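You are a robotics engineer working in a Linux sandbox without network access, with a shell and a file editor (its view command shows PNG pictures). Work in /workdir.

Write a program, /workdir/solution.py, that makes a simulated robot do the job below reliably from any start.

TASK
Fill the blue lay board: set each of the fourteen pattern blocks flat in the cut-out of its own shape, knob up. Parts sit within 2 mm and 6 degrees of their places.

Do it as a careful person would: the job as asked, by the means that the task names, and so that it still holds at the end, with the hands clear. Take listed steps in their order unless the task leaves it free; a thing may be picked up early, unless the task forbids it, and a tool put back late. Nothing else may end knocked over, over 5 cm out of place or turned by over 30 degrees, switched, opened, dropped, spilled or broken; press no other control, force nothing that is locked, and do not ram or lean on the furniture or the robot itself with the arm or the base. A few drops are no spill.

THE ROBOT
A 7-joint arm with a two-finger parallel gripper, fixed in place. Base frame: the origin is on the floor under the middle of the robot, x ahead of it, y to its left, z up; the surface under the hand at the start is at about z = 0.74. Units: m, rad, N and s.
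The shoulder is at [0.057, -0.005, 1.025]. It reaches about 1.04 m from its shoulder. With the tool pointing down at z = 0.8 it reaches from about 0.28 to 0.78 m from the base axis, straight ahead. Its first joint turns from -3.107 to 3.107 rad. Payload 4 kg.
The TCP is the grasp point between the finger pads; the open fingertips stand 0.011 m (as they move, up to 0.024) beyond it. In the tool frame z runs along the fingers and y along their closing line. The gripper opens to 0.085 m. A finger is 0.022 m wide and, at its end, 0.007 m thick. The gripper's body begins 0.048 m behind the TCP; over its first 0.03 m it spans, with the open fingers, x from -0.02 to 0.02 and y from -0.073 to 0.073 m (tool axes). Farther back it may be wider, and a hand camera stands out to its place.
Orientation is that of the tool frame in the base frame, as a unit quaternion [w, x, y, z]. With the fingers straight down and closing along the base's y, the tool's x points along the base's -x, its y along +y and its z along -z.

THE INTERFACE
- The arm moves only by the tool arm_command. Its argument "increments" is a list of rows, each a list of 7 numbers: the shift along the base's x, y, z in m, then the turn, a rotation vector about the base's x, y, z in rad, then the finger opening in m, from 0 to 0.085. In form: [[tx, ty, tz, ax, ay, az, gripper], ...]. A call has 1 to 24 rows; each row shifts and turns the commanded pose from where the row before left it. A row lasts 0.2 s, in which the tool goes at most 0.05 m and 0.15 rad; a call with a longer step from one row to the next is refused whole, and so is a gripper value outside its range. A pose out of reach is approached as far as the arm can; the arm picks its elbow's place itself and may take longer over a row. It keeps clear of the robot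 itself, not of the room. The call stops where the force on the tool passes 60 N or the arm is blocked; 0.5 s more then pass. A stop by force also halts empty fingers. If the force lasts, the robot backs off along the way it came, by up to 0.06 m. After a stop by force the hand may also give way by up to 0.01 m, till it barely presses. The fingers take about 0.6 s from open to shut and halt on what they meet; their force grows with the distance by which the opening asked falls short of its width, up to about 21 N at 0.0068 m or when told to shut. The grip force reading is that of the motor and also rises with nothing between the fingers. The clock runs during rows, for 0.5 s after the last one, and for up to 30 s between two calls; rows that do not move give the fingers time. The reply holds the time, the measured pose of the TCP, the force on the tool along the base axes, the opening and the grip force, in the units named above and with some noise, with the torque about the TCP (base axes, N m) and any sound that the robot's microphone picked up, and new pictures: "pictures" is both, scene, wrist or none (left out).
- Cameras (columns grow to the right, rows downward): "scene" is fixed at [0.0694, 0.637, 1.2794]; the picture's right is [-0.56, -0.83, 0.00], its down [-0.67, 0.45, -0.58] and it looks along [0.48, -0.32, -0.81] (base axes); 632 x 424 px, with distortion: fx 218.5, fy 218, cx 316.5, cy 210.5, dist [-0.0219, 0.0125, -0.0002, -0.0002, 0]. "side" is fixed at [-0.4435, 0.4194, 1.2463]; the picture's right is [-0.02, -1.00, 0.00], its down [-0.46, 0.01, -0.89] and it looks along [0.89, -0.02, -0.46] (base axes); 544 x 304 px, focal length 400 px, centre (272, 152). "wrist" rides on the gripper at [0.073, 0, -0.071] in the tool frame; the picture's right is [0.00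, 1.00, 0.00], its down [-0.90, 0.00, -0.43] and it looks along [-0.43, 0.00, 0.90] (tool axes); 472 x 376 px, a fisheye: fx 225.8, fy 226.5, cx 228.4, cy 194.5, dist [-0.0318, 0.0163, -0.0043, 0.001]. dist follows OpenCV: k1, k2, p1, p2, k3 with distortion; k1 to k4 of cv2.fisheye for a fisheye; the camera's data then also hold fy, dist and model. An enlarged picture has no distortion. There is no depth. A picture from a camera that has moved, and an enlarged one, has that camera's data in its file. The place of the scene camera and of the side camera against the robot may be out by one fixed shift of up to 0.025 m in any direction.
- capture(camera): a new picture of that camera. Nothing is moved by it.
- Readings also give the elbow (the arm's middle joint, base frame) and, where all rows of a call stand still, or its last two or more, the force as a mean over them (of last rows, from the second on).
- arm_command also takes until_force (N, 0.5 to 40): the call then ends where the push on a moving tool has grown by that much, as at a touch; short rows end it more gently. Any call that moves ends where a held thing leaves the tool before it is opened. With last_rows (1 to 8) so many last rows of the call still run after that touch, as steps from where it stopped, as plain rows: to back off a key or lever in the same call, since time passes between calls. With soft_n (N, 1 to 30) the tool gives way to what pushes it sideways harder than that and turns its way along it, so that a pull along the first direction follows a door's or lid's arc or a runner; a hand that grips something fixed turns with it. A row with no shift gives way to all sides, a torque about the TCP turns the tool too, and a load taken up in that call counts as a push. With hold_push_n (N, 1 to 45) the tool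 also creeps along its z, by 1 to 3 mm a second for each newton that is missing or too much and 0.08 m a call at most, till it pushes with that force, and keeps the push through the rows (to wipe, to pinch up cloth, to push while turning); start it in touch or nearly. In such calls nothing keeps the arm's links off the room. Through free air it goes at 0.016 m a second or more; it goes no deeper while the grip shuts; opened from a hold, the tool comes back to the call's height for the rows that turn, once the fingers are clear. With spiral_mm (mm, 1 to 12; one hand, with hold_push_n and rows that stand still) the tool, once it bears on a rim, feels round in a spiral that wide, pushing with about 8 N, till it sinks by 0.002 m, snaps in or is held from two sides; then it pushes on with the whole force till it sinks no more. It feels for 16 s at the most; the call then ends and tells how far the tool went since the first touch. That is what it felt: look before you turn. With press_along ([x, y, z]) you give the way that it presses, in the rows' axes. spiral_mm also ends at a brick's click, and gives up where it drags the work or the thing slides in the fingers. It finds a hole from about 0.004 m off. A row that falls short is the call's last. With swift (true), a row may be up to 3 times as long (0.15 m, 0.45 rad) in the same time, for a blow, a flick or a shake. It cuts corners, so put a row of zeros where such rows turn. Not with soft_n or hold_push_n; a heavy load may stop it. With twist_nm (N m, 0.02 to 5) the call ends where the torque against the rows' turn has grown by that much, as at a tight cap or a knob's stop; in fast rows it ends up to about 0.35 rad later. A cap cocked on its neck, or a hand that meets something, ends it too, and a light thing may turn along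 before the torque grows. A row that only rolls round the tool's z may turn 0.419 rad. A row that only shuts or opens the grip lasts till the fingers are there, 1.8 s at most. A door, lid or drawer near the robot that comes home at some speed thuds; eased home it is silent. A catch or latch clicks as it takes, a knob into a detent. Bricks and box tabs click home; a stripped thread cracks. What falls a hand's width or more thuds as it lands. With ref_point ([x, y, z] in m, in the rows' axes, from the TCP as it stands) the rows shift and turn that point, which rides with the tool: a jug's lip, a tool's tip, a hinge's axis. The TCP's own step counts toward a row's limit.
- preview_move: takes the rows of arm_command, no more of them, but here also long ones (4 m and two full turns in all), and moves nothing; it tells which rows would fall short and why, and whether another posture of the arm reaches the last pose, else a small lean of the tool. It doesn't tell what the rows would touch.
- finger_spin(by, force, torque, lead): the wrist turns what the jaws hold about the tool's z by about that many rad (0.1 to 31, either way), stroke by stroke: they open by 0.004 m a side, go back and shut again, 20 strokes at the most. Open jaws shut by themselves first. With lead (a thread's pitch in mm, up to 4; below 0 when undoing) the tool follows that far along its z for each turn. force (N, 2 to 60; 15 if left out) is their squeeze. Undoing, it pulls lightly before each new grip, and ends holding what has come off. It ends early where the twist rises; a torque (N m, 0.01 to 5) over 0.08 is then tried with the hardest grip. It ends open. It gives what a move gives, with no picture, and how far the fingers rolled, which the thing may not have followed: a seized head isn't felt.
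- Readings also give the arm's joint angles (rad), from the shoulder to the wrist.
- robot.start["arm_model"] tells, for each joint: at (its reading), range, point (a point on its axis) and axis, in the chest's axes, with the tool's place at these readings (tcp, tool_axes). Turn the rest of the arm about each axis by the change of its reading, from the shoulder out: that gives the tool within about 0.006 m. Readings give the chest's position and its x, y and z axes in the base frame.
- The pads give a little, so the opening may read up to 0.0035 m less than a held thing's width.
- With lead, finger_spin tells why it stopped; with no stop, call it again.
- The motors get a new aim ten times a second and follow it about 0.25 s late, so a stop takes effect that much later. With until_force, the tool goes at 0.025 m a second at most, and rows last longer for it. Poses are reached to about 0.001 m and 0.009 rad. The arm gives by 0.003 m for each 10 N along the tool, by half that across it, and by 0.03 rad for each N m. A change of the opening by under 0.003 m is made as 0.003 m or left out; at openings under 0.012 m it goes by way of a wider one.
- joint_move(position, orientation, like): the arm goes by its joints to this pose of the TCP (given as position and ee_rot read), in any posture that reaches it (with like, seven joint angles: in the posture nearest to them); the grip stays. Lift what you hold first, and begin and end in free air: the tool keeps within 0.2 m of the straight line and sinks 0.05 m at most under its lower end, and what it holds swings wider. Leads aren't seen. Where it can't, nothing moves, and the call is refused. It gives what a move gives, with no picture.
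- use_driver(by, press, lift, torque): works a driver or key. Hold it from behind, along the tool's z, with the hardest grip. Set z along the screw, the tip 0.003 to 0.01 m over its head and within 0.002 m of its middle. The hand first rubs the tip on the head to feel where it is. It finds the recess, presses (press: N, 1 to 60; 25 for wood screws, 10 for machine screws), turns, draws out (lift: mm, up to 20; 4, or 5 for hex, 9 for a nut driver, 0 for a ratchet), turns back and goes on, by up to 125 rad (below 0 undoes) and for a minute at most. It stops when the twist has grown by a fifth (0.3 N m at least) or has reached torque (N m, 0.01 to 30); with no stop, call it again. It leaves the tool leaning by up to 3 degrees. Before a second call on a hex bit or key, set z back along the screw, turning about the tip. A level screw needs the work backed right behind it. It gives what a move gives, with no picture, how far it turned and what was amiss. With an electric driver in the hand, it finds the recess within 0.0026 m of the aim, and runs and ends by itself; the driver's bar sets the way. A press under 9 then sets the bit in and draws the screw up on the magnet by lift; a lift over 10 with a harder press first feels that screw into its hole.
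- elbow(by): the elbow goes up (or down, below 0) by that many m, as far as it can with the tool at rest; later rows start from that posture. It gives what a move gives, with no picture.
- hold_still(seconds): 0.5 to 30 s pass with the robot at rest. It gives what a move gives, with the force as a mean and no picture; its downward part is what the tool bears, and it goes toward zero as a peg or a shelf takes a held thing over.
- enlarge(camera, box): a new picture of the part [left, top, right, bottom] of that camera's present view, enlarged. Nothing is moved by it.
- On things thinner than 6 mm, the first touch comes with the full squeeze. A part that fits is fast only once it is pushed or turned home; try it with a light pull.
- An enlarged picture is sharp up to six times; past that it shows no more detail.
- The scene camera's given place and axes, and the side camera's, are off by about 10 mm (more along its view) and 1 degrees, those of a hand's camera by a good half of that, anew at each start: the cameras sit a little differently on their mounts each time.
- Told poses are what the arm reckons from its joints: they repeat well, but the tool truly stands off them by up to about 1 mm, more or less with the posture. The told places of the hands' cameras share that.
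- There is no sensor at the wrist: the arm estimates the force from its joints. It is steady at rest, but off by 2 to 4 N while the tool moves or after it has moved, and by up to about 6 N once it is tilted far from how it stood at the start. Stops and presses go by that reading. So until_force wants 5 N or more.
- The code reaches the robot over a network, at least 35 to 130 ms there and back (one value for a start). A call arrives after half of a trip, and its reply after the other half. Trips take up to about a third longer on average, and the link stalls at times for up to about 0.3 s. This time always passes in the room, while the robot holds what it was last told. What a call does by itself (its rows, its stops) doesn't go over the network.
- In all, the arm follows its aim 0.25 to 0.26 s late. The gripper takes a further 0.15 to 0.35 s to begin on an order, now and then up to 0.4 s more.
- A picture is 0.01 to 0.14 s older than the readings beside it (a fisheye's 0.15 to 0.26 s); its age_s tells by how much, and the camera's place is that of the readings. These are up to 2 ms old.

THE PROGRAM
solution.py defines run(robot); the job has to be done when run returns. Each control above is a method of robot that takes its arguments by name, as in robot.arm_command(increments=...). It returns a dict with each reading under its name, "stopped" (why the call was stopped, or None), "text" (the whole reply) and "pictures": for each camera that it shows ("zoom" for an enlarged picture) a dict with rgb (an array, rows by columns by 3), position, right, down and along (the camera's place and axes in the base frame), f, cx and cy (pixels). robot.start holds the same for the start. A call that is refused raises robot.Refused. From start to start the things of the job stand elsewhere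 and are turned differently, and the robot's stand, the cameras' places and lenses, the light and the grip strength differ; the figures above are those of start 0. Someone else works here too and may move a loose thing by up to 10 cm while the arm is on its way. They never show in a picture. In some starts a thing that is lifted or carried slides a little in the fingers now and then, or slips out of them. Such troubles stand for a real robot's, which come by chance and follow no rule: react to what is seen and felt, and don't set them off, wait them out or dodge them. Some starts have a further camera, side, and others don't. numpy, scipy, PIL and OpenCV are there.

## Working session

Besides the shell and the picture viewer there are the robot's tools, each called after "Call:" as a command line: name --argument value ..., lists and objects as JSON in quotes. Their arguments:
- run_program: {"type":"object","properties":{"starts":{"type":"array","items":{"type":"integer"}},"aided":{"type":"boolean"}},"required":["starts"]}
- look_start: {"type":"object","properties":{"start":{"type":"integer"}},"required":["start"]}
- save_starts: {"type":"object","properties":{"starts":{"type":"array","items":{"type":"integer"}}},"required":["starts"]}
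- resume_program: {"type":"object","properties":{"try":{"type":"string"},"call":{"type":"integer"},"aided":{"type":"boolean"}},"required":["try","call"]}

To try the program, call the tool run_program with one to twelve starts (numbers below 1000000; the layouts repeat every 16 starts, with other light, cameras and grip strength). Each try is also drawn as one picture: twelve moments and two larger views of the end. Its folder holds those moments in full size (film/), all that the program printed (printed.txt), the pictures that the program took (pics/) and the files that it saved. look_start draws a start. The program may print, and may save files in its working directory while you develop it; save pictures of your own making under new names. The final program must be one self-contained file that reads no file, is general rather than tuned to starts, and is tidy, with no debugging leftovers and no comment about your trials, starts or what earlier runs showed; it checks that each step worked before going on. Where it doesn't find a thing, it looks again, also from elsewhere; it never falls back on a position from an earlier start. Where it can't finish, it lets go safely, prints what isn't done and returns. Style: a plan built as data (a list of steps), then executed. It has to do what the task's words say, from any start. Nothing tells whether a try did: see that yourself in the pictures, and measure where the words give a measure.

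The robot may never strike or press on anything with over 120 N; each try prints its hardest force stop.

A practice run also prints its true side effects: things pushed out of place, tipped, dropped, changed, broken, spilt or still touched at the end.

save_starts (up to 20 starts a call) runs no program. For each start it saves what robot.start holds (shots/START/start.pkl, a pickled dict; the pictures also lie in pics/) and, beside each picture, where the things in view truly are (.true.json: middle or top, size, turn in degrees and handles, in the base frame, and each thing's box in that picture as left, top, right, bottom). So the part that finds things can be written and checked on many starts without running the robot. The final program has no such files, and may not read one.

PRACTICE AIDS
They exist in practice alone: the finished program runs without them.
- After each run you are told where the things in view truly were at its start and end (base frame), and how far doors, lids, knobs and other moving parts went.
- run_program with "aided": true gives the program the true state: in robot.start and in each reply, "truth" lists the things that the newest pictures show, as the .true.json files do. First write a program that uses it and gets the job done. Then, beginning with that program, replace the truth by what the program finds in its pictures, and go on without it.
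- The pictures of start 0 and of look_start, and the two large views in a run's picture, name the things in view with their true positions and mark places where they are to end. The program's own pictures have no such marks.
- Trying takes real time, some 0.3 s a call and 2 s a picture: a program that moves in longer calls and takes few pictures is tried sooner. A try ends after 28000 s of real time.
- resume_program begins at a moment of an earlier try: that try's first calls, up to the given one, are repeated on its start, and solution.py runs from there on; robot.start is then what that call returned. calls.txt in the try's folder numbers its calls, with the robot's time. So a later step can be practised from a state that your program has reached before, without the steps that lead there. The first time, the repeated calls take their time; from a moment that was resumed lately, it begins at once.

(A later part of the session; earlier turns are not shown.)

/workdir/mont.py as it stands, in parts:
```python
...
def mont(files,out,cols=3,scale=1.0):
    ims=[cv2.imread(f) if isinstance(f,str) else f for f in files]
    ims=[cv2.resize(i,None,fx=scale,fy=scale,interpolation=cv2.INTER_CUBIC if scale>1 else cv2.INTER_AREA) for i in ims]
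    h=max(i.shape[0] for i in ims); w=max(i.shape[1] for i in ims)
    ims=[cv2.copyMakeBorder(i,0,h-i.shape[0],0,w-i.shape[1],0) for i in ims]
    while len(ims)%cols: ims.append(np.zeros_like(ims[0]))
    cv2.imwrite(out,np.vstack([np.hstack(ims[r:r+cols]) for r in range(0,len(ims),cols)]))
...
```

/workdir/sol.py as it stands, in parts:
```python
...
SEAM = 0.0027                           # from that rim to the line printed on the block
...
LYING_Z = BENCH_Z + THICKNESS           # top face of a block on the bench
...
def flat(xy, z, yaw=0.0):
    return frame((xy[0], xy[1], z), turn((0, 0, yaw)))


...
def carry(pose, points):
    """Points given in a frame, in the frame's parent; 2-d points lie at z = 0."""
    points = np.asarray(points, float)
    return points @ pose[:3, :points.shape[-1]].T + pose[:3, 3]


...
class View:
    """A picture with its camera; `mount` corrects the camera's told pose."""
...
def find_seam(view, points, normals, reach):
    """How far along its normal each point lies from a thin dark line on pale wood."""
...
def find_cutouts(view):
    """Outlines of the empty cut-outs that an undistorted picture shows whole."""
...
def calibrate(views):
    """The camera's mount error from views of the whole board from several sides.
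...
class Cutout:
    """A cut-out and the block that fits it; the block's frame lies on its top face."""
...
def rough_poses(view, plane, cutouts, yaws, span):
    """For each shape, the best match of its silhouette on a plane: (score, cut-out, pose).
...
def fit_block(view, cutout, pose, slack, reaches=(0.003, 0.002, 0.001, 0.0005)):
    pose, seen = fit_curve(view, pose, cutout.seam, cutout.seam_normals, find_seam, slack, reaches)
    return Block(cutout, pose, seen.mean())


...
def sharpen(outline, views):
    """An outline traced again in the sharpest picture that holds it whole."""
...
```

```bash
cd /workdir && cat src/g_job.py
```

```text
# ---------------------------------------------------------------- the job

CARRY_Z = 0.824         # TCP height at which a held block clears all knobs
LOOK_Z = 0.855
SURVEY_Z = 0.930
APPROACH_OPENING = 0.028
RELEASE_OPENING = 0.022
HOVER = 0.002           # of a block's underside over the board, for lining up
YAWS = np.arange(24) * np.pi / 12

IN_HAND = np.array([0.003, 0.003, 0.003, 0.004, 0.004, 0.1])
BOARD_SLACK = np.array([0.003, 0.003, 0.002, 0.003, 0.003, 0.02])


def trace(*words):
    pass


def grasp_pose(block, yaw, lean):
    """The tool on the knob, the fingertips just clear of the block's top."""
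    tips = 0.0025 + FINGER_HALF_WIDTH * abs(np.sin(lean))
    pose = block.pose @ tool_pose((*block.knob, 0.013), yaw - heading(block.pose), lean)
    return pose @ frame((0, 0, (0.013 - tips) / np.cos(lean) - FINGERTIP))


class Job:
    def __init__(self, robot):
        self.robot, self.arm = robot, Arm(robot)
        self.cutouts = []
        self.board = np.eye(4)      # how the board has moved since it was read
        self.spots = []             # where loose blocks were seen
        self.block = None           # the block being dealt with
        self.hold = None            # its pose in the tool frame while it is held

    # ----- looking

    def view_pose(self, points, z):
        """A tool pose at height z from which the camera sees the points well."""
        arm, middle = self.arm, points.mean(axis=0)
        options = []
        for yaw in YAWS:
            pose = tool_pose((*middle[:2], z), yaw)
            camera = arm.camera(pose)
            ahead = 0.15 * (camera[2, 3] - middle[2]) * np.array([np.cos(yaw), np.sin(yaw)])
            pose[:2, 3] += middle[:2] - ahead - camera[:2, 3]
            pose = arm.within_bounds(pose)
            camera = arm.camera(pose)
            pixels = arm.lens.project(points, camera)
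            hidden = ~arm.lens.shows(pixels, 5) | (pixels[:, 1] > arm.lens.centre[1] + 45)
            roll = arm.roll_at(pose)
            cost = 3 * hidden.mean() + 6 * np.linalg.norm(camera[:2, 3] - middle[:2]) \
                + 0.1 * abs(roll - arm.roll) + max(abs(roll) - 2.3, 0)
            options.append((cost, pose))
        return self.first_reachable([pose] for _, pose in sorted(options, key=lambda option: option[0]))[0]

    def first_reachable(self, options):
        for count, poses in enumerate(options):
            if count < 30 and self.arm.route(poses):
                return poses
        raise Trouble("out of the arm's reach")

    # ----- steps

    def find_board(self):
        arm = self.arm
        for picture in self.robot.start["pictures"].values():
            if arm.bench is None:
                arm.bench = spot_board(View(picture))
        if arm.bench is None:
            raise Trouble("the board is nowhere to be seen")

    def read_board(self):
        arm = self.arm
        arm.opening = 0.085
        corners = np.array([(1, 1), (1, -1), (-1, -1), (-1, 1)]) * (BOARD_HALF + 0.005)
        facing = heading(arm.bench) + np.pi / 2
        stations = [(0, (0, -0.045), 0.27), (1, (0.06, 0.05), 0.31), (2, (0.05, 0.045), 0.27),
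                    (3, (-0.06, -0.07), 0.31), (2, (-0.07, 0.0), 0.30)]
        poses = []
        for quarter, place, height in stations:
            pose = tool_pose((0, 0, 0), facing + quarter * np.pi / 2)
            pose[:3, 3] = carry(arm.bench, (*place, height)) - arm.camera(pose)[:3, 3]
            pose = arm.within_bounds(pose)
            roll = arm.roll_at(pose)
            pose[:3, :3] = turn((0, 0, np.clip(roll, -2.6, 2.6) - roll)) @ pose[:3, :3]
            poses.append(arm.within_bounds(pose))
        views, details = [], []
        for pose in sorted(poses, key=lambda pose: abs(arm.roll_at(pose) - np.sign(arm.roll) * np.pi)):
            arm.travel(pose)
            if not views:
                bench = spot_board(arm.picture())
                arm.bench = arm.bench if bench is None else bench
            view = arm.close_up(carry(arm.bench, corners))
            outlines = find_cutouts(view)
            trace("overview", len(outlines), view.focal[0])
            if len(outlines) >= 8:
                views.append(view)
            if len(outlines) == BLOCK_COUNT and not details:
                details = [(view, arm.close_up(points)) for points in tiles(outlines)]
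        if len(views) < 3 or not details:
            raise Trouble("the board could not be read")
        arm.mount, error = calibrate(views)
        trace("mount", arm.mount[:3, 3] * 1e3, Rotation.from_matrix(arm.mount[:3, :3]).as_rotvec() * 1e3, error)
        if error > 0.5:
            raise Trouble("the views of the board disagree")
        overview = details[0][0]
        for _, view in details:
            view.pose = view.told @ np.linalg.inv(overview.told) @ overview.pose
        self.cutouts = [Cutout(sharpen(outline, [view for _, view in details])) for outline in find_cutouts(overview)]
        bench = spot_board(overview)
        arm.bench = arm.bench if bench is None else bench
        trace("bench", arm.bench[:2, 3], heading(arm.bench), len(details), np.sort([c.outline.area * 1e6 for c in self.cutouts]).round())

    def survey(self):
        arm = self.arm
        arm.rise(CARRY_Z)
        arm.opening = 0.085
        side = np.sign(carry(np.linalg.inv(arm.bench), arm.pose[:3, 3])[0]) or 1
        sightings = []
        for along in side * np.array([0.42, 0.21, 0, -0.21, -0.42]):
            points = carry(arm.bench, np.array([(1, 1), (1, -1), (-1, -1), (-1, 1)]) * (0.1, 0.2) + (along, 0))
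            arm.travel(self.view_pose(points, SURVEY_Z))
            sightings += find_wood(arm.picture(), arm.bench, self.seated_edges())
        self.spots = []
        for _, spot in sorted(sightings, key=lambda sighting: sighting[0]):
            if all(np.linalg.norm(spot - other) > 0.04 for other in self.spots):
                self.spots.append(spot)
        trace("spots", len(self.spots), np.round(self.spots, 3).tolist())

    def seated_edges(self):
        return [carry(self.board @ cutout.seat, cutout.edge) for cutout in self.cutouts if cutout.filled]

    def on_board(self, spot, margin=0.0):
        local = carry(np.linalg.inv(self.board @ self.arm.bench), at_height(spot[:2], BOARD_Z))
        return np.all(np.abs(local[:2]) < BOARD_HALF + margin)

    def identify(self, spot):
        arm = self.arm
        arm.rise(CARRY_Z)
        arm.opening = APPROACH_OPENING if arm.reach_excess(tool_pose((*spot, LOOK_Z), 0)) < 0.03 else 0.085
        level = BOARD_Z + THICKNESS if self.on_board(spot) else LYING_Z
        points = at_height(spot + ring(0.075), level)
        arm.travel(self.view_pose(points, LOOK_Z))
        view = arm.close_up(points)
        wanted = [cutout for cutout in self.cutouts if not cutout.filled]
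        matches = rough_poses(view, flat(spot, level), wanted, np.arange(72) * np.pi / 36, 0.04)
        block = max((fit_block(view, cutout, pose, LYING) for _, cutout, pose in matches[:4]),
                    key=lambda block: block.score)
        trace("identify", spot, self.cutouts.index(block.cutout), round(matches[0][0], 2), round(block.score, 2), block.pose[:3, 3])
        if block.score < 0.7:
            raise Trouble("no block where one was seen")
        block.knob = find_knob(view, block)
        if block.knob is None:
            raise Trouble("a block shows no knob")
        self.block = block

    def grasps_for_seating(self):
        """Upright grasps, best first, each with the pose over the cut-out that it leads to."""
        arm, block = self.arm, self.block
        options = []
        for yaw in YAWS:
            grasp = grasp_pose(block, yaw, 0.0)
            hold = np.linalg.inv(grasp) @ block.pose
            goal = self.board @ block.cutout.seat @ np.linalg.inv(hold)
            if arm.allows(grasp) and arm.allows(goal):
                rolls = arm.roll_at(grasp), arm.roll_at(goal)
                cost = 0.1 * abs(rolls[0] - arm.roll) + 0.1 * abs(rolls[1] - rolls[0]) - 30 * hold[0, 3] \
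                    + 3 * sum(max(abs(roll) - 2.2, 0) for roll in rolls)
                options.append((cost, [raised(grasp, 0.05), grasp, raised(goal, 0.04), goal]))
        return [poses for _, poses in sorted(options, key=lambda option: option[0])]

    def take(self, grasp):
        arm, block = self.arm, self.block
        arm.opening = APPROACH_OPENING
        arm.travel(raised(grasp, 0.05))
        view = arm.close_up(carry(block.pose, ring(block.cutout.radius + 0.012)))
        seen = fit_block(view, block.cutout, block.pose, LYING)
        seen.knob = find_knob(view, seen)
        trace("pre-grasp", round(seen.score, 2), (seen.pose[:3, 3] - block.pose[:3, 3]) * 1e3, block.knob * 1e3, None if seen.knob is None else seen.knob * 1e3)
        if seen.score < 0.45:
            raise Trouble("a block was moved")
        grasp = seen.pose @ np.linalg.inv(block.pose) @ grasp
        grasp = frame(grasp[:3, 3], arm.pose[:3, :3])
        block.pose = seen.pose
        arm.shift(raised(grasp, 0.022))
        if arm.shift(grasp, pace=0.005, until_force=10):
            raise Trouble("the fingers met something on their way down")
        arm.grip(0.0)
        trace("grip", arm.width, arm.force)
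        if not 0.008 < arm.width < 0.016:
            raise Trouble("the fingers did not close on a knob")
        self.hold = np.linalg.inv(arm.pose) @ block.pose
        arm.load = carry(self.hold, block.cutout.edge[::8])
        arm.rise(CARRY_Z)

    def pick(self):
        self.take(self.first_reachable(self.grasps_for_seating())[1])

    def let_go(self):
        self.arm.grip(RELEASE_OPENING)
        self.hold, self.arm.load = None, np.zeros((0, 3))
        self.arm.rise(CARRY_Z)

    def bring_near(self):
        """A block that can't be taken upright is first moved to a free place with a leaning hand."""
        if self.grasps_for_seating():
            return
        arm, block = self.arm, self.block
        here = block.pose[:2, 3]
        others = [spot for spot in self.spots if np.linalg.norm(spot - here) > 0.04]
        places = [carry(arm.bench, (side * along, across))[:2] for side in (1, -1)
                  for along in np.arange(0.25, 0.5, 0.03) for across in np.arange(-0.12, 0.07, 0.03)]
        places = [place for place in places if 0.42 < np.linalg.norm(place - arm.shoulder[:2]) < 0.62
                  and not self.on_board(place, block.cutout.radius + 0.03)
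                  and all(np.linalg.norm(place - other) > block.cutout.radius + 0.08 for other in others)]
        places.sort(key=lambda place: np.linalg.norm(place - here))
        options = []
        for lean in np.radians([-10, 10, -15, 15, -20, 20, -25, 25, -30, 30, 35, 40, 45]):
            for yaw in YAWS:
                grasp = grasp_pose(block, yaw, lean)
                if arm.allows(grasp) and arm.allows(raised(grasp, 0.05)):
                    options.append((abs(lean) + 0.3 * max(abs(arm.roll_at(grasp)) - 2.4, 0)
                                    + 2 * max(arm.wall_excess(grasp), arm.reach_excess(grasp), -0.02), grasp))

        def ways():
            for _, grasp in sorted(options, key=lambda option: option[0]):
                for place in places[:1]:
                    goal = flat(place, 0, arm.swing(here, place)) @ flat(-here, 0) @ grasp
                    if arm.allows(goal):
                        yield [raised(grasp, 0.05), grasp, raised(goal, 0.05), goal]

        _, grasp, above, goal = self.first_reachable(ways())
        trace("fetch", np.degrees(tilt(grasp)), grasp[:3, 3], goal[:3, 3])
        self.take(grasp)
        goal[2, 3] += LYING_Z - (goal @ self.hold)[2, 3]
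        arm.travel(raised(goal, CARRY_Z - goal[2, 3]))
        arm.shift(raised(goal, 0.012))
        arm.shift(raised(goal, -0.0005), pace=0.004, until_force=7)
        place = (arm.pose @ self.hold)[:2, 3]
        self.let_go()
        self.spots = others + [place]
        self.identify(place)

    def fit_board(self, view, blockers):
        """Bring the board's pose up to date from the rims that nothing hides."""
        rim = np.vstack([cutout.rim for cutout in self.cutouts])
        normals = np.vstack([cutout.rim_normals for cutout in self.cutouts])
        pixels = view.project(carry(self.board, at_height(rim, BOARD_Z)))
        mask = np.zeros(view.size[::-1], np.uint8)
        for edge in blockers + self.seated_edges():
            for drop in np.linspace(0, min(THICKNESS, edge[:, 2].mean() - BOARD_Z), 3):
                cv2.fillPoly(mask, [np.round(view.project(edge - (0, 0, drop))).astype(np.int32)], 1)
        mask = cv2.dilate(mask, np.ones((7, 7)))
        free = view.shows(pixels, 8)
        free[free] = mask[tuple(np.round(pixels[free]).astype(int).T[::-1])] == 0
        if free.sum() < 60:
            raise Trouble("too little of the board is in view")
        origin = rim[free].mean(axis=0)
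        pose, seen = fit_curve(view, self.board @ flat(origin, BOARD_Z), rim[free] - origin, normals[free],
                               find_rim, BOARD_SLACK, (0.003, 0.001, 0.0005))
        if seen.sum() < max(50, 0.4 * len(seen)):
            raise Trouble("the board is not where it was")
        trace("  board", int(seen.sum()), len(seen), (pose[:3, 3] - (*origin, BOARD_Z)) * 1e3, Rotation.from_matrix(pose[:3, :3]).as_rotvec() * 1e3)
        return pose @ np.linalg.inv(flat(origin, BOARD_Z))

    def measure(self):
        """Block and board from one picture: the block's pose and that of its seat."""
        arm, cutout = self.arm, self.block.cutout
        guess = arm.pose @ self.hold
        view = arm.close_up(np.vstack([carry(guess, 1.15 * cutout.edge),
                                       carry(self.board @ cutout.seat, ring(0.05))]))
        free = fit_block(view, cutout, guess, ANYHOW)
        block = fit_block(view, cutout, guess, IN_HAND)
        if block.score < 0.3:
            raise Trouble("the block is no longer in the hand as it was")
        seat = self.fit_board(view, [carry(block.pose, cutout.edge)]) @ cutout.seat
        for name, b in (("  held", block), ("  free", free)):
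            rel = np.linalg.inv(seat) @ b.pose
            trace(name, round(b.score, 2), rel[:3, 3] * 1e3, np.degrees(Rotation.from_matrix(rel[:3, :3]).as_rotvec()), "misfit %.2f" % (misfit(cutout, b.pose, seat) * 1e3), "hold", (np.linalg.inv(arm.pose) @ b.pose)[:3, 3] * 1e3)
        self.hold = np.linalg.inv(arm.pose) @ block.pose
        return block.pose, seat

    def pose_for(self, goal):
        return goal @ np.linalg.inv(self.hold)

    def bring_over(self):
        arm = self.arm
        goal = self.pose_for(self.board @ self.block.cutout.seat)
        arm.travel(raised(goal, CARRY_Z - goal[2, 3]))

    def insert(self):
        arm, cutout = self.arm, self.block.cutout
        pose, seat = self.measure()
        for _ in range(4):
            for _ in range(4):
                arm.shift(self.pose_for(raised(seat, RECESS + HOVER)), pace=0.015)
                pose, seat = self.measure()
                if misfit(cutout, pose, seat) < 0.0004:
                    break
            stopped = arm.shift(self.pose_for(raised(seat, -0.0003)), pace=0.002, until_force=8)
            trace("lowered", stopped, arm.force)
            pose, seat = self.measure()
            if proud(cutout, pose, seat) < 0.0018:
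                return
        raise Trouble("a block does not go into its cut-out")

    def check(self):
        arm, cutout = self.arm, self.block.cutout
        seat = self.board @ cutout.seat
        view = arm.close_up(carry(seat, ring(max(cutout.radius + 0.01, 0.055))))
        block = fit_block(view, cutout, seat, np.array([0.003, 0.003, 0.003, 0.02, 0.02, 0.1]))
        seat = self.fit_board(view, [carry(block.pose, cutout.edge)]) @ cutout.seat
        rel = np.linalg.inv(seat) @ block.pose
        trace("check", round(block.score, 2), rel[:3, 3] * 1e3, np.degrees(Rotation.from_matrix(rel[:3, :3]).as_rotvec()), proud(cutout, block.pose, seat) * 1e3)
        cutout.filled = True
        self.spots = [spot for spot in self.spots if np.linalg.norm(spot - self.block.pose[:2, 3]) > 0.04]


def misfit(cutout, pose, seat):
    """How far a block's edge is from its place at most, seen from above."""
    return np.linalg.norm(carry(np.linalg.inv(seat) @ pose, cutout.edge)[:, :2] - cutout.edge, axis=1).max()


def proud(cutout, pose, seat):
    """How far a block's edge stands above its place at most."""
    return carry(np.linalg.inv(seat) @ pose, cutout.edge)[:, 2].max()


def tiles(outlines):
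    """Groups of neighbouring outlines, as points, each small enough for one sharp picture."""
    groups = []
    for outline in sorted(outlines, key=lambda outline: -outline.area):
        points = at_height(outline.points + 0.006 * outline.normals, BOARD_Z)[::6]
        sizes = [cv2.minEnclosingCircle(np.vstack([group, points])[:, :2].astype(np.float32))[1] for group in groups]
        if sizes and min(sizes) < 0.085:
            groups[np.argmin(sizes)] = np.vstack([groups[np.argmin(sizes)], points])
        else:
            groups.append(points)
    return groups


def sharpen(outline, views):
    """An outline traced again in the sharpest picture that holds it whole."""
    points = at_height(outline.points, BOARD_Z)
    for view in sorted(views, key=lambda view: -view.focal[0]):
        if view.shows(view.project(points), 7).all():
            for reach in (0.001, 0.0003):
                outline = trace_rim(view, outline, reach) or outline
            break
    return outline


def find_wood(view, bench, known):
    """Pieces of pale wood on the bench, except the known outlines: (distance from the camera, place)."""
    patch = Patch(flat(view.pose[:2, 3], LYING_Z + 0.004), 400, 0.0015)
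    colours = view.colours(patch.points) / view.tint
    local = carry(np.linalg.inv(bench), patch.points)[..., :2]
    pale = is_pale_wood(colours) & np.all(np.abs(local) < BENCH_HALF + (-0.015, 0.005), axis=-1)
    for edge in known:
        outline = view.pose[:3, 3] + (edge - view.pose[:3, 3]) * (
            (patch.pose[2, 3] - view.pose[2, 3]) / (edge[:, 2:] - view.pose[2, 3]))
        pale &= cv2.dilate(patch.draw(carry(np.linalg.inv(patch.pose), outline)[:, :2]), np.ones((5, 5))) == 0
    pale = cv2.morphologyEx(pale.astype(np.uint8), cv2.MORPH_OPEN, np.ones((3, 3)))
    count, labels = cv2.connectedComponents(cv2.dilate(pale, np.ones((7, 7))))
    sightings = []
    for label in range(1, count):
        points = patch.points[(labels == label) & (pale > 0)][:, :2]
        distance = np.linalg.norm(points.mean(axis=0) - view.pose[:2, 3])
        if len(points) * patch.pitch ** 2 > 2.5e-4 and distance < 0.26:
            sightings.append((distance, points.mean(axis=0)))
    return sightings


def run(robot):
    job = Job(robot)
    job.find_board()
    job.read_board()
    job.survey()
    order = sorted(job.spots, key=lambda s: not job.arm.allows(tool_pose((*s, 0.77), heading(job.arm.bench) + np.pi / 2)))
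    for spot in order:
        try:
            job.identify(spot)
            job.bring_near()
            job.pick()
            job.bring_over()
            job.insert()
            job.let_go()
            job.check()
        except Trouble as trouble:
            trace("TROUBLE", trouble)
            if job.hold is not None:
                job.let_go()
    job.arm.rise(0.9)
```

```bash
cd /workdir && ls runs runs/006_start1 && cat runs/006_start1/out.txt | cut -c1-170 | head -150; cat mont.py; nproc; free -g
```

```text
runs:
002_start1
003_start1
003_start12
004_start2
004_start6
004_start7
005_start1
006_start1

runs/006_start1:
calls.txt
film
film.png
log.pkl
out.txt
pics
printed.txt
solution.py
  4 overview 14 280.0
 13 overview 14 418.4
 16 overview 14 296.9
 19 overview 14 306.7
 22 overview 14 367.7
 22 mount [-0.88 -4.33 -7.92] [-13.95   3.14  -4.48] 0.03350037044123779
 22 bench [0.5245, 0.003] -1.5707963267948968 6 [1127. 1150. 1151. 1176. 1358. 1890. 2539. 2542. 3552. 3555. 3720. 3723. 5214. 5952.]
 42 spots 14 [[0.493, 0.376], [0.558, -0.289], [0.58, -0.468], [0.45, -0.385], [0.53, 0.272], [0.411, -0.21], [0.628, -0.25], [0.639, 0.463], [0.455, 0.491], [0.401, 0.27
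 46 identify [0.4934, 0.3758] 11 1.79 1.0 [0.4929, 0.3754, 0.7451]
 50 pre-grasp 1.0 [-0.68  0.37 -0.08] [-8.   1.2] [-7.2  1.2]
 53 grip 0.0127 [1.4 0.5 2.4]
 57   board 298 334 [-0.45  0.2   0.38] [ 0.44 -2.02 -0.33]
 57   held 0.64 [ 0.62 -0.21 38.25] [ 0.13  0.23 -0.24] misfit 0.79 hold [ 8.44  2.1  25.61]
 57   free 0.64 [ 0.62 -0.21 38.25] [ 0.13  0.23 -0.24] misfit 0.79 hold [ 8.44  2.1  25.61]
 59   board 253 314 [-0.31 -0.05 -0.06] [ 0.25 -3.06 -0.34]
 59   held 0.66 [0.24 0.56 6.13] [-0.28 -0.01 -0.23] misfit 0.77 hold [ 8.2   1.89 25.51]
 59   free 0.66 [0.24 0.55 6.13] [-0.24 -0.   -0.23] misfit 0.77 hold [ 8.2   1.89 25.51]
 61   board 259 324 [-0.27 -0.16 -0.04] [ 0.31 -2.78 -0.04]
 61   held 0.66 [-0.4   0.2   6.16] [ 0.14 -0.35  0.25] misfit 0.61 hold [ 8.12  2.12 25.8 ]
 61   free 0.66 [-0.4   0.2   6.16] [ 0.13 -0.35  0.26] misfit 0.61 hold [ 8.12  2.12 25.8 ]
 63   board 253 327 [-0.36 -0.1   0.2 ] [ 0.87 -2.93 -0.55]
 63   held 0.66 [ 0.09 -0.51  5.76] [0.09 0.38 0.25] misfit 0.69 hold [ 8.3   1.99 25.63]
 63   free 0.66 [ 0.09 -0.51  5.77] [0.1  0.37 0.25] misfit 0.69 hold [ 8.3   1.99 25.63]
 65   board 256 319 [-0.49 -0.25 -0.05] [ 0.57 -2.4  -0.23]
 65   held 0.66 [0.31 0.81 6.05] [-0.25 -0.02 -0.11] misfit 0.95 hold [ 8.25  1.87 25.77]
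 65   free 0.66 [0.31 0.81 6.05] [-0.22 -0.02 -0.12] misfit 0.95 hold [ 8.25  1.87 25.76]
 66 lowered None [-0.8  2.   0.7]
 67   board 255 330 [-0.31  0.33 -0.26] [ 0.89 -2.9  -0.48]
 67   held 0.66 [-0.39 -0.36 -0.29] [ 0.19 -0.24 -0.18] misfit 0.65 hold [ 8.64  1.5  25.86]
 67   free 0.66 [-0.39 -0.36 -0.29] [ 0.18 -0.24 -0.18] misfit 0.65 hold [ 8.64  1.5  25.86]
 70   board 324 395 [-0.4  -0.03 -0.31] [ 1.09 -2.75 -0.9 ]
 70 check 0.87 [-0.42 -0.3  -0.87] [ 0.2   0.35 -0.16] -0.5803886124882661
 74 identify [0.5579, -0.2889] 3 1.74 0.97 [0.5599, -0.289, 0.744]
 78 pre-grasp 0.85 [-0.27  0.69  0.22] [ 4.  -0.4] [ 4.  -0.4]
 81 grip 0.0127 [-0.9  0.9  1.4]
 85   board 361 427 [ 1.06 -0.3  -0.04] [ 2.61 -1.56 -0.47]
 85   held 0.41 [-1.48 -0.3  37.51] [ 0.07  0.07 -0.46] misfit 1.78 hold [-0.19  4.16 27.06]
 85   free 0.4 [-1.49 -0.39 37.72] [-0.08 -1.18 -0.43] misfit 1.79 hold [-0.1   4.15 26.85]
 87   board 281 436 [ 0.86 -0.23  0.38] [ 2.05 -2.54 -1.12]
 87   held 0.41 [0.47 0.63 4.74] [-0.02 -0.11 -0.06] misfit 0.81 hold [-0.41  4.22 26.78]
 87   free 0.4 [0.46 0.51 4.97] [-0.22 -1.18 -0.03] misfit 0.71 hold [-0.3   4.21 26.56]
 89   board 274 419 [ 0.68 -0.31  0.34] [ 2.43 -1.89 -1.23]
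 89   held 0.41 [-0.07 -0.1   6.09] [ 0.01 -0.29 -0.05] misfit 0.14 hold [-0.19  4.31 26.79]
 89   free 0.4 [-0.08 -0.25  6.36] [-0.27 -1.35 -0.02] misfit 0.27 hold [-0.04  4.3  26.52]
 90 lowered None [0.1 2.2 0.5]
 91   board 276 451 [ 0.78 -0.46  0.76] [ 2.18 -2.05 -1.3 ]
 91   held 0.41 [0.47 0.01 0.68] [ 0.04 -0.39 -0.04] misfit 0.49 hold [ 0.03  4.25 26.36]
 91   free 0.4 [ 0.46 -0.12  0.92] [-0.21 -1.25 -0.02] misfit 0.49 hold [ 0.17  4.24 26.13]
 94   board 376 482 [1.   0.14 0.7 ] [ 3.39 -1.32 -0.68]
 94 check 0.76 [ 0.58  1.45 -2.97] [ 0.97 -1.1  -0.33] -2.4415583013873854
 98 identify [0.5802, -0.468] 2 1.82 1.0 [0.5811, -0.4673, 0.7457]
102 pre-grasp 0.96 [-0.57 -0.4  -0.11] [-16.8   0. ] [-17.2   0. ]
105 grip 0.0127 [ 1.1 -0.3  0.7]
109   board 189 189 [ 0.09 -0.56  0.08] [ 0.19  0.69 -1.01]
109   held 0.86 [-0.02  0.55 37.8 ] [-0.07 -0.41 -0.29] misfit 0.79 hold [16.1  -1.19 26.54]
109   free 0.86 [-0.02  0.55 37.8 ] [-0.09 -0.42 -0.29] misfit 0.80 hold [16.1  -1.19 26.53]
111   board 130 130 [-0.16 -0.22  0.  ] [-0.07  0.11 -0.26]
111   held 0.86 [ 0.9  -0.33  5.83] [-0.08 -0.26  0.19] misfit 1.12 hold [16.   -1.31 26.9 ]
111   free 0.86 [ 0.9  -0.33  5.83] [-0.09 -0.26  0.19] misfit 1.12 hold [16.   -1.31 26.9 ]
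113   board 170 170 [-0.13 -0.47  0.05] [ 0.33  1.39 -0.69]
113   held 0.86 [ 0.01 -0.53  5.93] [0.25 0.02 0.23] misfit 0.72 hold [16.09 -1.05 26.59]
113   free 0.86 [ 0.01 -0.53  5.94] [0.23 0.01 0.23] misfit 0.72 hold [16.09 -1.05 26.58]
115   board 171 171 [ 0.02 -0.39  0.09] [ 0.68  0.57 -0.39]
115   held 0.86 [-0.42  0.78  5.78] [-0.14  0.47 -0.29] misfit 1.16 hold [16.38 -0.84 26.8 ]
115   free 0.86 [-0.42  0.78  5.78] [-0.14  0.47 -0.29] misfit 1.16 hold [16.38 -0.84 26.8 ]
117   board 162 163 [-0.   -0.27 -0.01] [ 0.26  1.8  -0.54]
117   held 0.86 [ 0.08 -0.58  5.84] [-0.17 -0.33  0.24] misfit 0.80 hold [16.22 -1.23 26.84]
117   free 0.86 [ 0.08 -0.58  5.84] [-0.15 -0.33  0.24] misfit 0.80 hold [16.22 -1.23 26.84]
118 lowered None [0.7 0.4 0.3]
119   board 130 130 [ 0.15 -0.11  0.04] [ 0.53 -0.29 -0.04]
119   held 0.86 [-0.06 -0.09  0.  ] [ 0.2   0.11 -0.2 ] misfit 0.31 hold [16.35 -1.3  26.74]
119   free 0.86 [-0.06 -0.08  0.  ] [ 0.18  0.11 -0.2 ] misfit 0.31 hold [16.35 -1.3  26.74]
122   board 199 208 [-0.1  -0.22 -0.43] [-0.89  2.97 -0.64]
122 check 0.91 [-0.11 -0.03 -0.37] [ 0.07  0.08 -0.12] -0.27345008121751063
126 identify [0.4495, -0.3849] 7 1.74 1.0 [0.4472, -0.3827, 0.7446]
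130 pre-grasp 0.87 [-0.49 -0.01  0.54] [-2.  0.] [-2.4 -0.4]
133 grip 0.0127 [1.1 1.9 1.4]
137   board 211 251 [ 0.88 -0.26  0.6 ] [ 2.3  -0.18  0.75]
137   held 0.44 [-1.09 -0.17 38.32] [-0.24 -0.06  0.21] misfit 1.17 hold [-1.5  -1.43 26.13]
137   free 0.44 [-1.09 -0.16 38.33] [-0.1  -0.09  0.21] misfit 1.16 hold [-1.51 -1.43 26.12]
139   board 195 307 [ 1.   -0.35  0.59] [ 2.37 -1.08 -0.53]
139   held 0.42 [ 0.11 -0.14  5.93] [-0.19  0.18 -0.21] misfit 0.26 hold [-0.92 -1.63 26.33]
139   free 0.42 [ 0.1  -0.14  5.95] [-0.18  0.24 -0.17] misfit 0.24 hold [-0.91 -1.63 26.32]
140 lowered None [1.4 1.  1. ]
141   board 166 326 [ 0.71 -0.19  0.48] [ 2.2  -0.44  0.25]
141   held 0.42 [ 0.59  0.13 -0.56] [ 0.15 -0.17  0.15] misfit 0.65 hold [-1.27 -1.48 26.25]
141   free 0.42 [ 0.57  0.12 -0.55] [ 0.16 -0.08  0.21] misfit 0.66 hold [-1.26 -1.47 26.24]
144   board 310 366 [ 0.89 -0.29  0.56] [ 2.87 -0.46  0.05]
144 check 0.87 [ 0.62  0.12 -1.38] [ 0.22 -0.06  0.09] -1.3008941032500856
148 identify [0.5298, 0.2716] 10 1.75 1.0 [0.5294, 0.2741, 0.7455]
152 pre-grasp 1.0 [-0.27  0.24 -0.57] [-7.2 -2. ] [-7.2 -2. ]
155 grip 0.0127 [0.8 1.3 1.6]
159   board 246 285 [-0.06  0.63  0.17] [ 1.65 -0.66 -1.07]
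159   held 0.67 [-0.29 -1.99 37.17] [ 0.16 -0.01  0.32] misfit 2.25 hold [ 5.85 -3.83 25.95]
159   free 0.67 [-0.3  -1.99 37.15] [ 0.21 -0.02  0.31] misfit 2.24 hold [ 5.85 -3.83 25.97]
161   board 218 268 [ 0.22 -0.01 -0.18] [ 3.14 -0.97 -0.05]
161   held 0.67 [-0.09  0.88  6.29] [-0.09 -0.14 -0.07] misfit 0.93 hold [ 6.41 -4.02 26.06]
161   free 0.67 [-0.09  0.88  6.28] [-0.09 -0.14 -0.07] misfit 0.93 hold [ 6.41 -4.02 26.06]
163   board 136 193 [0.4  0.39 0.52] [-0.5  -5.57  1.57]
163   held 0.67 [ 0.38 -0.37  5.25] [ 0.11  0.14 -0.19] misfit 0.67 hold [ 6.37 -3.81 26.16]
163   free 0.67 [ 0.38 -0.37  5.25] [ 0.11  0.14 -0.19] misfit 0.67 hold [ 6.37 -3.81 26.16]
165   board 180 235 [-0.11  0.22  0.33] [ 1.65 -2.4   0.11]
165   held 0.67 [0.18 0.01 6.03] [-0.03 -0.01  0.34] misfit 0.38 hold [ 6.16 -3.63 26.02]
165   free 0.67 [0.18 0.01 6.03] [-0.03 -0.01  0.34] misfit 0.38 hold [ 6.16 -3.63 26.02]
166 lowered None [-0.6  0.   0.7]
167   board 212 270 [-0.1   0.16  0.41] [ 1.86 -3.26  0.09]
167   held 0.68 [-0.37  0.32 -0.02] [-0.05  0.01 -0.17] misfit 0.61 hold [ 6.09 -3.73 25.78]
167   free 0.68 [-0.37  0.32 -0.02] [-0.05  0.   -0.17] misfit 0.61 hold [ 6.09 -3.73 25.77]
170   board 181 263 [0.25 0.55 0.64] [-0.24 -7.73  0.97]
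170 check 0.89 [-0.51  0.19 -1.34] [-0.16  0.67 -0.48] -0.8280691620158667
174 identify [0.4109, -0.2097] 9 1.75 1.0 [0.4085, -0.2092, 0.745]
178 pre-grasp 1.0 [0.56 0.09 0.76] [-6.8  1.6] [-7.2  1.6]
181 grip 0.0127 [0.6 1.5 1.9]
186   board 282 360 [-0.14 -0.12 -0.02] [-1.   -1.34 -0.72]
186   held 0.76 [-0.68  0.92 36.36] [ 0.41  0.01 -0.28] misfit 1.35 hold [ 4.18  5.09 27.1 ]
186   free 0.76 [-0.68  0.92 36.36] [ 0.42  0.   -0.27] misfit 1.35 hold [ 4.18  5.09 27.1 ]
188   board 212 272 [-0.15 -0.12  0.14] [-1.48 -0.79  0.08]
188   held 0.76 [ 0.07 -0.24  5.98] [ 0.07 -0.3   0.18] misfit 0.38 hold [ 3.98  5.42 26.96]
188   free 0.76 [ 0.07 -0.24  5.98] [ 0.06 -0.3   0.18] misfit 0.39 hold [ 3.98  5.42 26.96]
189 lowered None [ 1.   2.1 -0.4]
190   board 124 182 [ 0.04 -0.08  0.37] [-0.35 -0.59 -0.28]
190   held 0.76 [-0.32  0.39 -0.22] [-0.09  0.19 -0.11] misfit 0.59 hold [ 4.    5.22 26.76]
190   free 0.76 [-0.31  0.4  -0.21] [-0.08  0.18 -0.11] misfit 0.59 hold [ 4.01  5.21 26.75]
193   board 133 181 [ 0.03  0.16 -0.27] [-2.09 -1.48  0.74]
193 check 0.94 [-0.29  0.32 -0.55] [ 0.4   0.2  -0.27] -0.2685837816859744
197 identify [0.6275, -0.2502] 0 1.76 0.92 [0.6307, -0.2503, 0.7446]
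201 pre-grasp 0.85 [-1.19 -1.15  0.87] [-0.4 -2.8] [ 0. -2.]
204 grip 0.0127 [0.  1.3 2.2]
208   board 135 135 [ 0.56 -0.65 -0.15] [-1.06 -0.54 -0.72]
208   held 0.44 [-0.76  1.3  37.02] [-0.21 -0.06  0.21] misfit 1.58 hold [ 2.96 -1.6  27.02]
208   free 0.44 [-1.03  1.15 36.4 ] [ 0.34  0.49 -0.01] misfit 1.54 hold [ 2.68 -1.72 27.64]
210   board 116 117 [ 0.48 -0.55  0.29] [-0.4  -0.22 -1.26]
210   held 0.45 [-0.04 -0.04  5.9 ] [ 0.07 -0.19 -0.1 ] misfit 0.10 hold [ 3.03 -1.83 26.62]
210   free 0.44 [-0.3  -0.17  5.29] [ 0.7   0.33 -0.34] misfit 0.49 hold [ 2.77 -1.95 27.23]
211 lowered None [-0.7 -0.8  1.7]
212   board 86 87 [ 0.25 -0.65 -0.07] [ 0.3   0.05 -1.92]
212   held 0.44 [ 0.13 -0.09 -0.26] [ 0.03  0.05 -0.02] misfit 0.17 hold [ 2.73 -1.81 27.36]
212   free 0.44 [ 0.05 -0.13 -0.45] [ 0.24  0.2  -0.09] misfit 0.17 hold [ 2.65 -1.84 27.55]
215   board 135 140 [ 0.54 -0.61 -0.27] [ 0.17 -1.06  0.21]
215 check 0.85 [ 0.09 -0.08 -1.33] [-0.63 -0.29  0.25] -1.0234754146087022
219 identify [0.4546, 0.4914] 13 1.74 0.99 [0.4544, 0.4931, 0.7455]
223 pre-grasp 0.91 [-0.04  0.03 -0.06] [ -0.8 -17.2] [  0.8 -16.4]
226 grip 0.0127 [0.5 0.2 0.5]
230   board 144 145 [ 0.17 -0.11  0.39] [-1.63 -2.18  0.67]
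230   held 0.59 [-2.12 -1.08 37.  ] [-0.12  0.41 -0.84] misfit 2.88 hold [16.36 -3.64 26.64]
230   free 0.59 [-2.13 -1.05 36.97] [ 0.14  0.4  -0.88] misfit 2.90 hold [16.38 -3.65 26.67]
232   board 115 118 [ 0.24 -0.19  0.48] [-0.98 -1.97 -0.6 ]
232   held 0.59 [0.37 0.05 6.14] [ 0.41 -0.   -0.31] misfit 0.57 hold [16.56 -3.88 26.85]
232   free 0.59 [0.37 0.05 6.12] [ 0.49  0.06 -0.32] misfit 0.58 hold [16.56 -3.88 26.87]
234   board 114 115 [0.4  0.13 1.14] [-3.    0.23 -1.47]
import sys,cv2,numpy as np
def mont(files,out,cols=3,scale=1.0):
    ims=[cv2.imread(f) if isinstance(f,str) else f for f in files]
    ims=[cv2.resize(i,None,fx=scale,fy=scale,interpolation=cv2.INTER_CUBIC if scale>1 else cv2.INTER_AREA) for i in ims]
    h=max(i.shape[0] for i in ims); w=max(i.shape[1] for i in ims)
    ims=[cv2.copyMakeBorder(i,0,h-i.shape[0],0,w-i.shape[1],0) for i in ims]
    while len(ims)%cols: ims.append(np.zeros_like(ims[0]))
    cv2.imwrite(out,np.vstack([np.hstack(ims[r:r+cols]) for r in range(0,len(ims),cols)]))
if __name__=='__main__':
    mont(sys.argv[4:],sys.argv[1],int(sys.argv[2]),float(sys.argv[3]))
2
               total        used        free      shared  buff/cache   available
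Mem:               3           0           3           0           0           3
Swap:              0           0           0
```

View /workdir/start0/pics/000_scene.png

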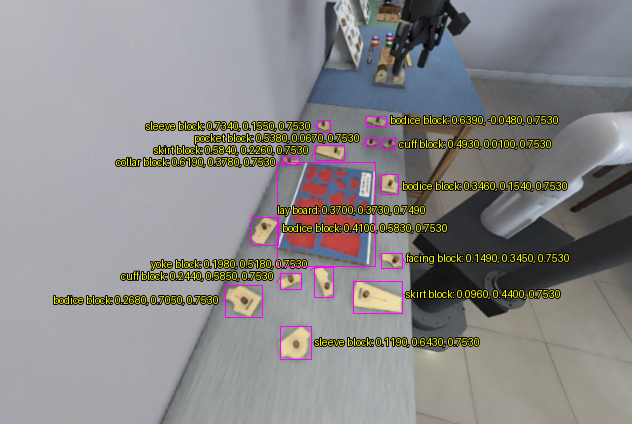

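```bash
cd /workdir && cat > lg.py <<'EOF'
import pickle, cv2, numpy as np
def load(run):
    start, calls = pickle.load(open(f'runs/{run}/log.pkl','rb'))
    return start, calls
def pic(calls, i):
    """picture dict of call number i (1-based, as in out.txt)"""
    r = calls[i-1][2]
    p = dict(next(iter(r['pictures'].values())))
    p['rgb'] = cv2.imdecode(p['rgb'], cv2.IMREAD_UNCHANGED)
    return p
def bgr(calls,i): return pic(calls,i)['rgb'][...,::-1].copy()
EOF
grep -n "TROUBLE\|check\|identify" runs/006_start1/out.txt | cut -c1-150 | tail -22
python3 -c "
from lg import *; from mont import mont
s,c=load('006_start1')
print([ (i+1,x[0]) for i,x in enumerate(c) if i>375])
mont([bgr(c,i) for i in (67,70,91,94,141,144)],'v/a.png',3)
"
```

```text
89:144 check 0.87 [ 0.62  0.12 -1.38] [ 0.22 -0.06  0.09] -1.3008941032500856
90:148 identify [0.5298, 0.2716] 10 1.75 1.0 [0.5294, 0.2741, 0.7455]
110:170 check 0.89 [-0.51  0.19 -1.34] [-0.16  0.67 -0.48] -0.8280691620158667
111:174 identify [0.4109, -0.2097] 9 1.75 1.0 [0.4085, -0.2092, 0.745]
125:193 check 0.94 [-0.29  0.32 -0.55] [ 0.4   0.2  -0.27] -0.2685837816859744
126:197 identify [0.6275, -0.2502] 0 1.76 0.92 [0.6307, -0.2503, 0.7446]
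140:215 check 0.85 [ 0.09 -0.08 -1.33] [-0.63 -0.29  0.25] -1.0234754146087022
141:219 identify [0.4546, 0.4914] 13 1.74 0.99 [0.4544, 0.4931, 0.7455]
164:243 check 0.9 [-0.55 -0.17 -1.17] [-0.85 -0.67  0.15] -0.5726437247827594
165:247 identify [0.4011, 0.2699] 5 1.8 1.0 [0.3973, 0.2717, 0.7451]
188:271 check 1.0 [-0.12  0.15 -0.73] [-0.14  0.1  -0.21] -0.6267793010305177
189:275 identify [0.3755, 0.4194] 6 1.75 0.88 [0.3727, 0.4187, 0.744]
212:300 check 0.84 [-0.29  0.06 -2.01] [ 1.68  0.14 -0.38] -1.373306245262219
213:304 identify [0.3669, -0.3117] 12 1.82 1.0 [0.3608, -0.3196, 0.7445]
236:328 check 0.95 [ 0.07 -0.3  -0.17] [0.09 0.1  0.06] -0.07245308382951701
237:332 identify [0.6553, -0.3568] 8 1.81 1.0 [0.6584, -0.3544, 0.7455]
251:350 check 0.92 [ 0.12 -0.41 -1.44] [-0.19 -0.14 -0.11] -1.3130574003992384
252:354 identify [0.3114, 0.2293] 4 1.79 0.92 [0.3055, 0.2306, 0.7446]
258:367 TROUBLE too little of the board is in view
259:373 identify [0.6385, 0.4634] 1 1.74 0.97 [0.6413, 0.4658, 0.745]
263:391 identify [0.5239, 0.3742] 1 1.74 0.95 [0.5245, 0.3741, 0.7451]
279:410 TROUBLE too little of the board is in view
[(377, 'enlarge'), (378, 'arm_command'), (379, 'arm_command'), (380, 'arm_command'), (381, 'arm_command'), (382, 'preview_move'), (383, 'arm_command'), (384, 'arm_command'), (385, 'arm_command'), (386, 'arm_command'), (387, 'arm_command'), (388, 'preview_move'), (389, 'preview_move'), (390, 'arm_command'), (391, 'enlarge'), (392, 'preview_move'), (393, 'preview_move'), (394, 'arm_command'), (395, 'enlarge'), (396, 'arm_command'), (397, 'arm_command'), (398, 'arm_command'), (399, 'arm_command'), (400, 'preview_move'), (401, 'arm_command'), (402, 'enlarge'), (403, 'arm_command'), (404, 'enlarge'), (405, 'arm_command'), (406, 'enlarge'), (407, 'arm_command'),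 (408, 'enlarge'), (409, 'arm_command'), (410, 'enlarge'), (411, 'arm_command'), (412, 'arm_command'), (413, 'arm_command')]
```

View /workdir/v/a.png

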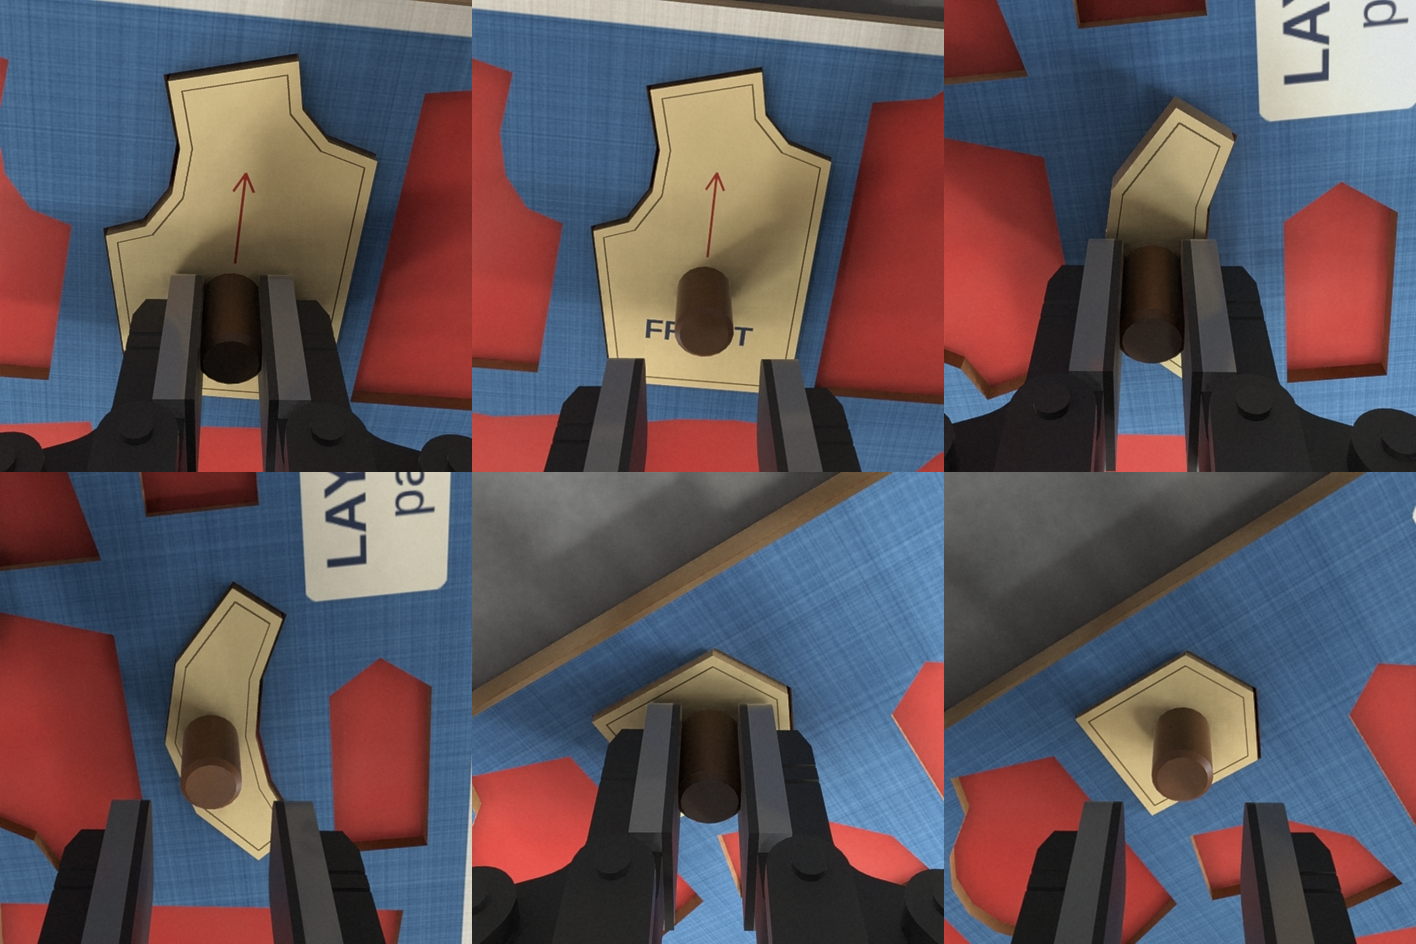

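```bash
cd /workdir && cat > t8.py <<'EOF'
from lg import *
import sol; from sol import *
import re
np.set_printoptions(precision=2, suppress=True, linewidth=200)
start, calls = load('006_start1')
views=[View(pic(calls,i)) for i in (4,13,16,19,22)]
det=[View(pic(calls,i)) for i in range(5,11)]
mount,err=calibrate(views)
for v in det: v.pose=v.told@np.linalg.inv(views[0].told)@views[0].pose
cut=[Cutout(sharpen(o,det)) for o in find_cutouts(views[0])]
pickle.dump((mount,cut),open('cal6.pkl','wb'))
import matplotlib; matplotlib.use('Agg'); import matplotlib.pyplot as plt
fig,ax=plt.subplots(4,4,figsize=(16,14)); ax=ax.ravel(); k=0
for line in open('runs/006_start1/out.txt'):
    m=re.match(r'\s*(\d+) identify \[(.*?)\] (\d+)',line)
    if not m: continue
    i=int(m[1]); spot=np.array(eval(m[2])); c=cut[int(m[3])]
    v=View(pic(calls,i),mount)
    p=rough_poses(v,flat(spot,LYING_Z),[c],np.arange(72)*np.pi/36,0.04)[0][2]
    p=fit_block(v,c,p,np.array([.005,.005,1e-6,1e-6,1e-6,.1])).pose
    off,f=find_seam(v,carry(p,c.seam),c.seam_normals@p[:3,:2].T,0.0008)
    print(m[3],'area %d'%(c.outline.area*1e6),'inset med %.2f'%((SEAM-np.median(off[f]))*1e3),'sd %.3f'%(off[f].std()*1e3),f.mean().round(2))
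    a=ax[k];k+=1
    a.plot(*c.outline.points.T*1e3,'k',lw=.5); s=a.scatter(*(c.seam+off[:,None]*c.seam_normals)[f].T*1e3,c=(SEAM-off[f])*1e3,s=6,vmin=2.3,vmax=3.2,cmap='jet'); a.set_aspect('equal'); a.set_title(m[3])
plt.colorbar(s,ax=ax[-1]); plt.tight_layout(); plt.savefig('v/a.png',dpi=80)
EOF
python3 t8.py
```

```text
Traceback (most recent call last):
  File "/workdir/t8.py", line 12, in <module>
    import matplotlib; matplotlib.use('Agg'); import matplotlib.pyplot as plt
    ^^^^^^^^^^^^^^^^^
ModuleNotFoundError: No module named 'matplotlib'
```

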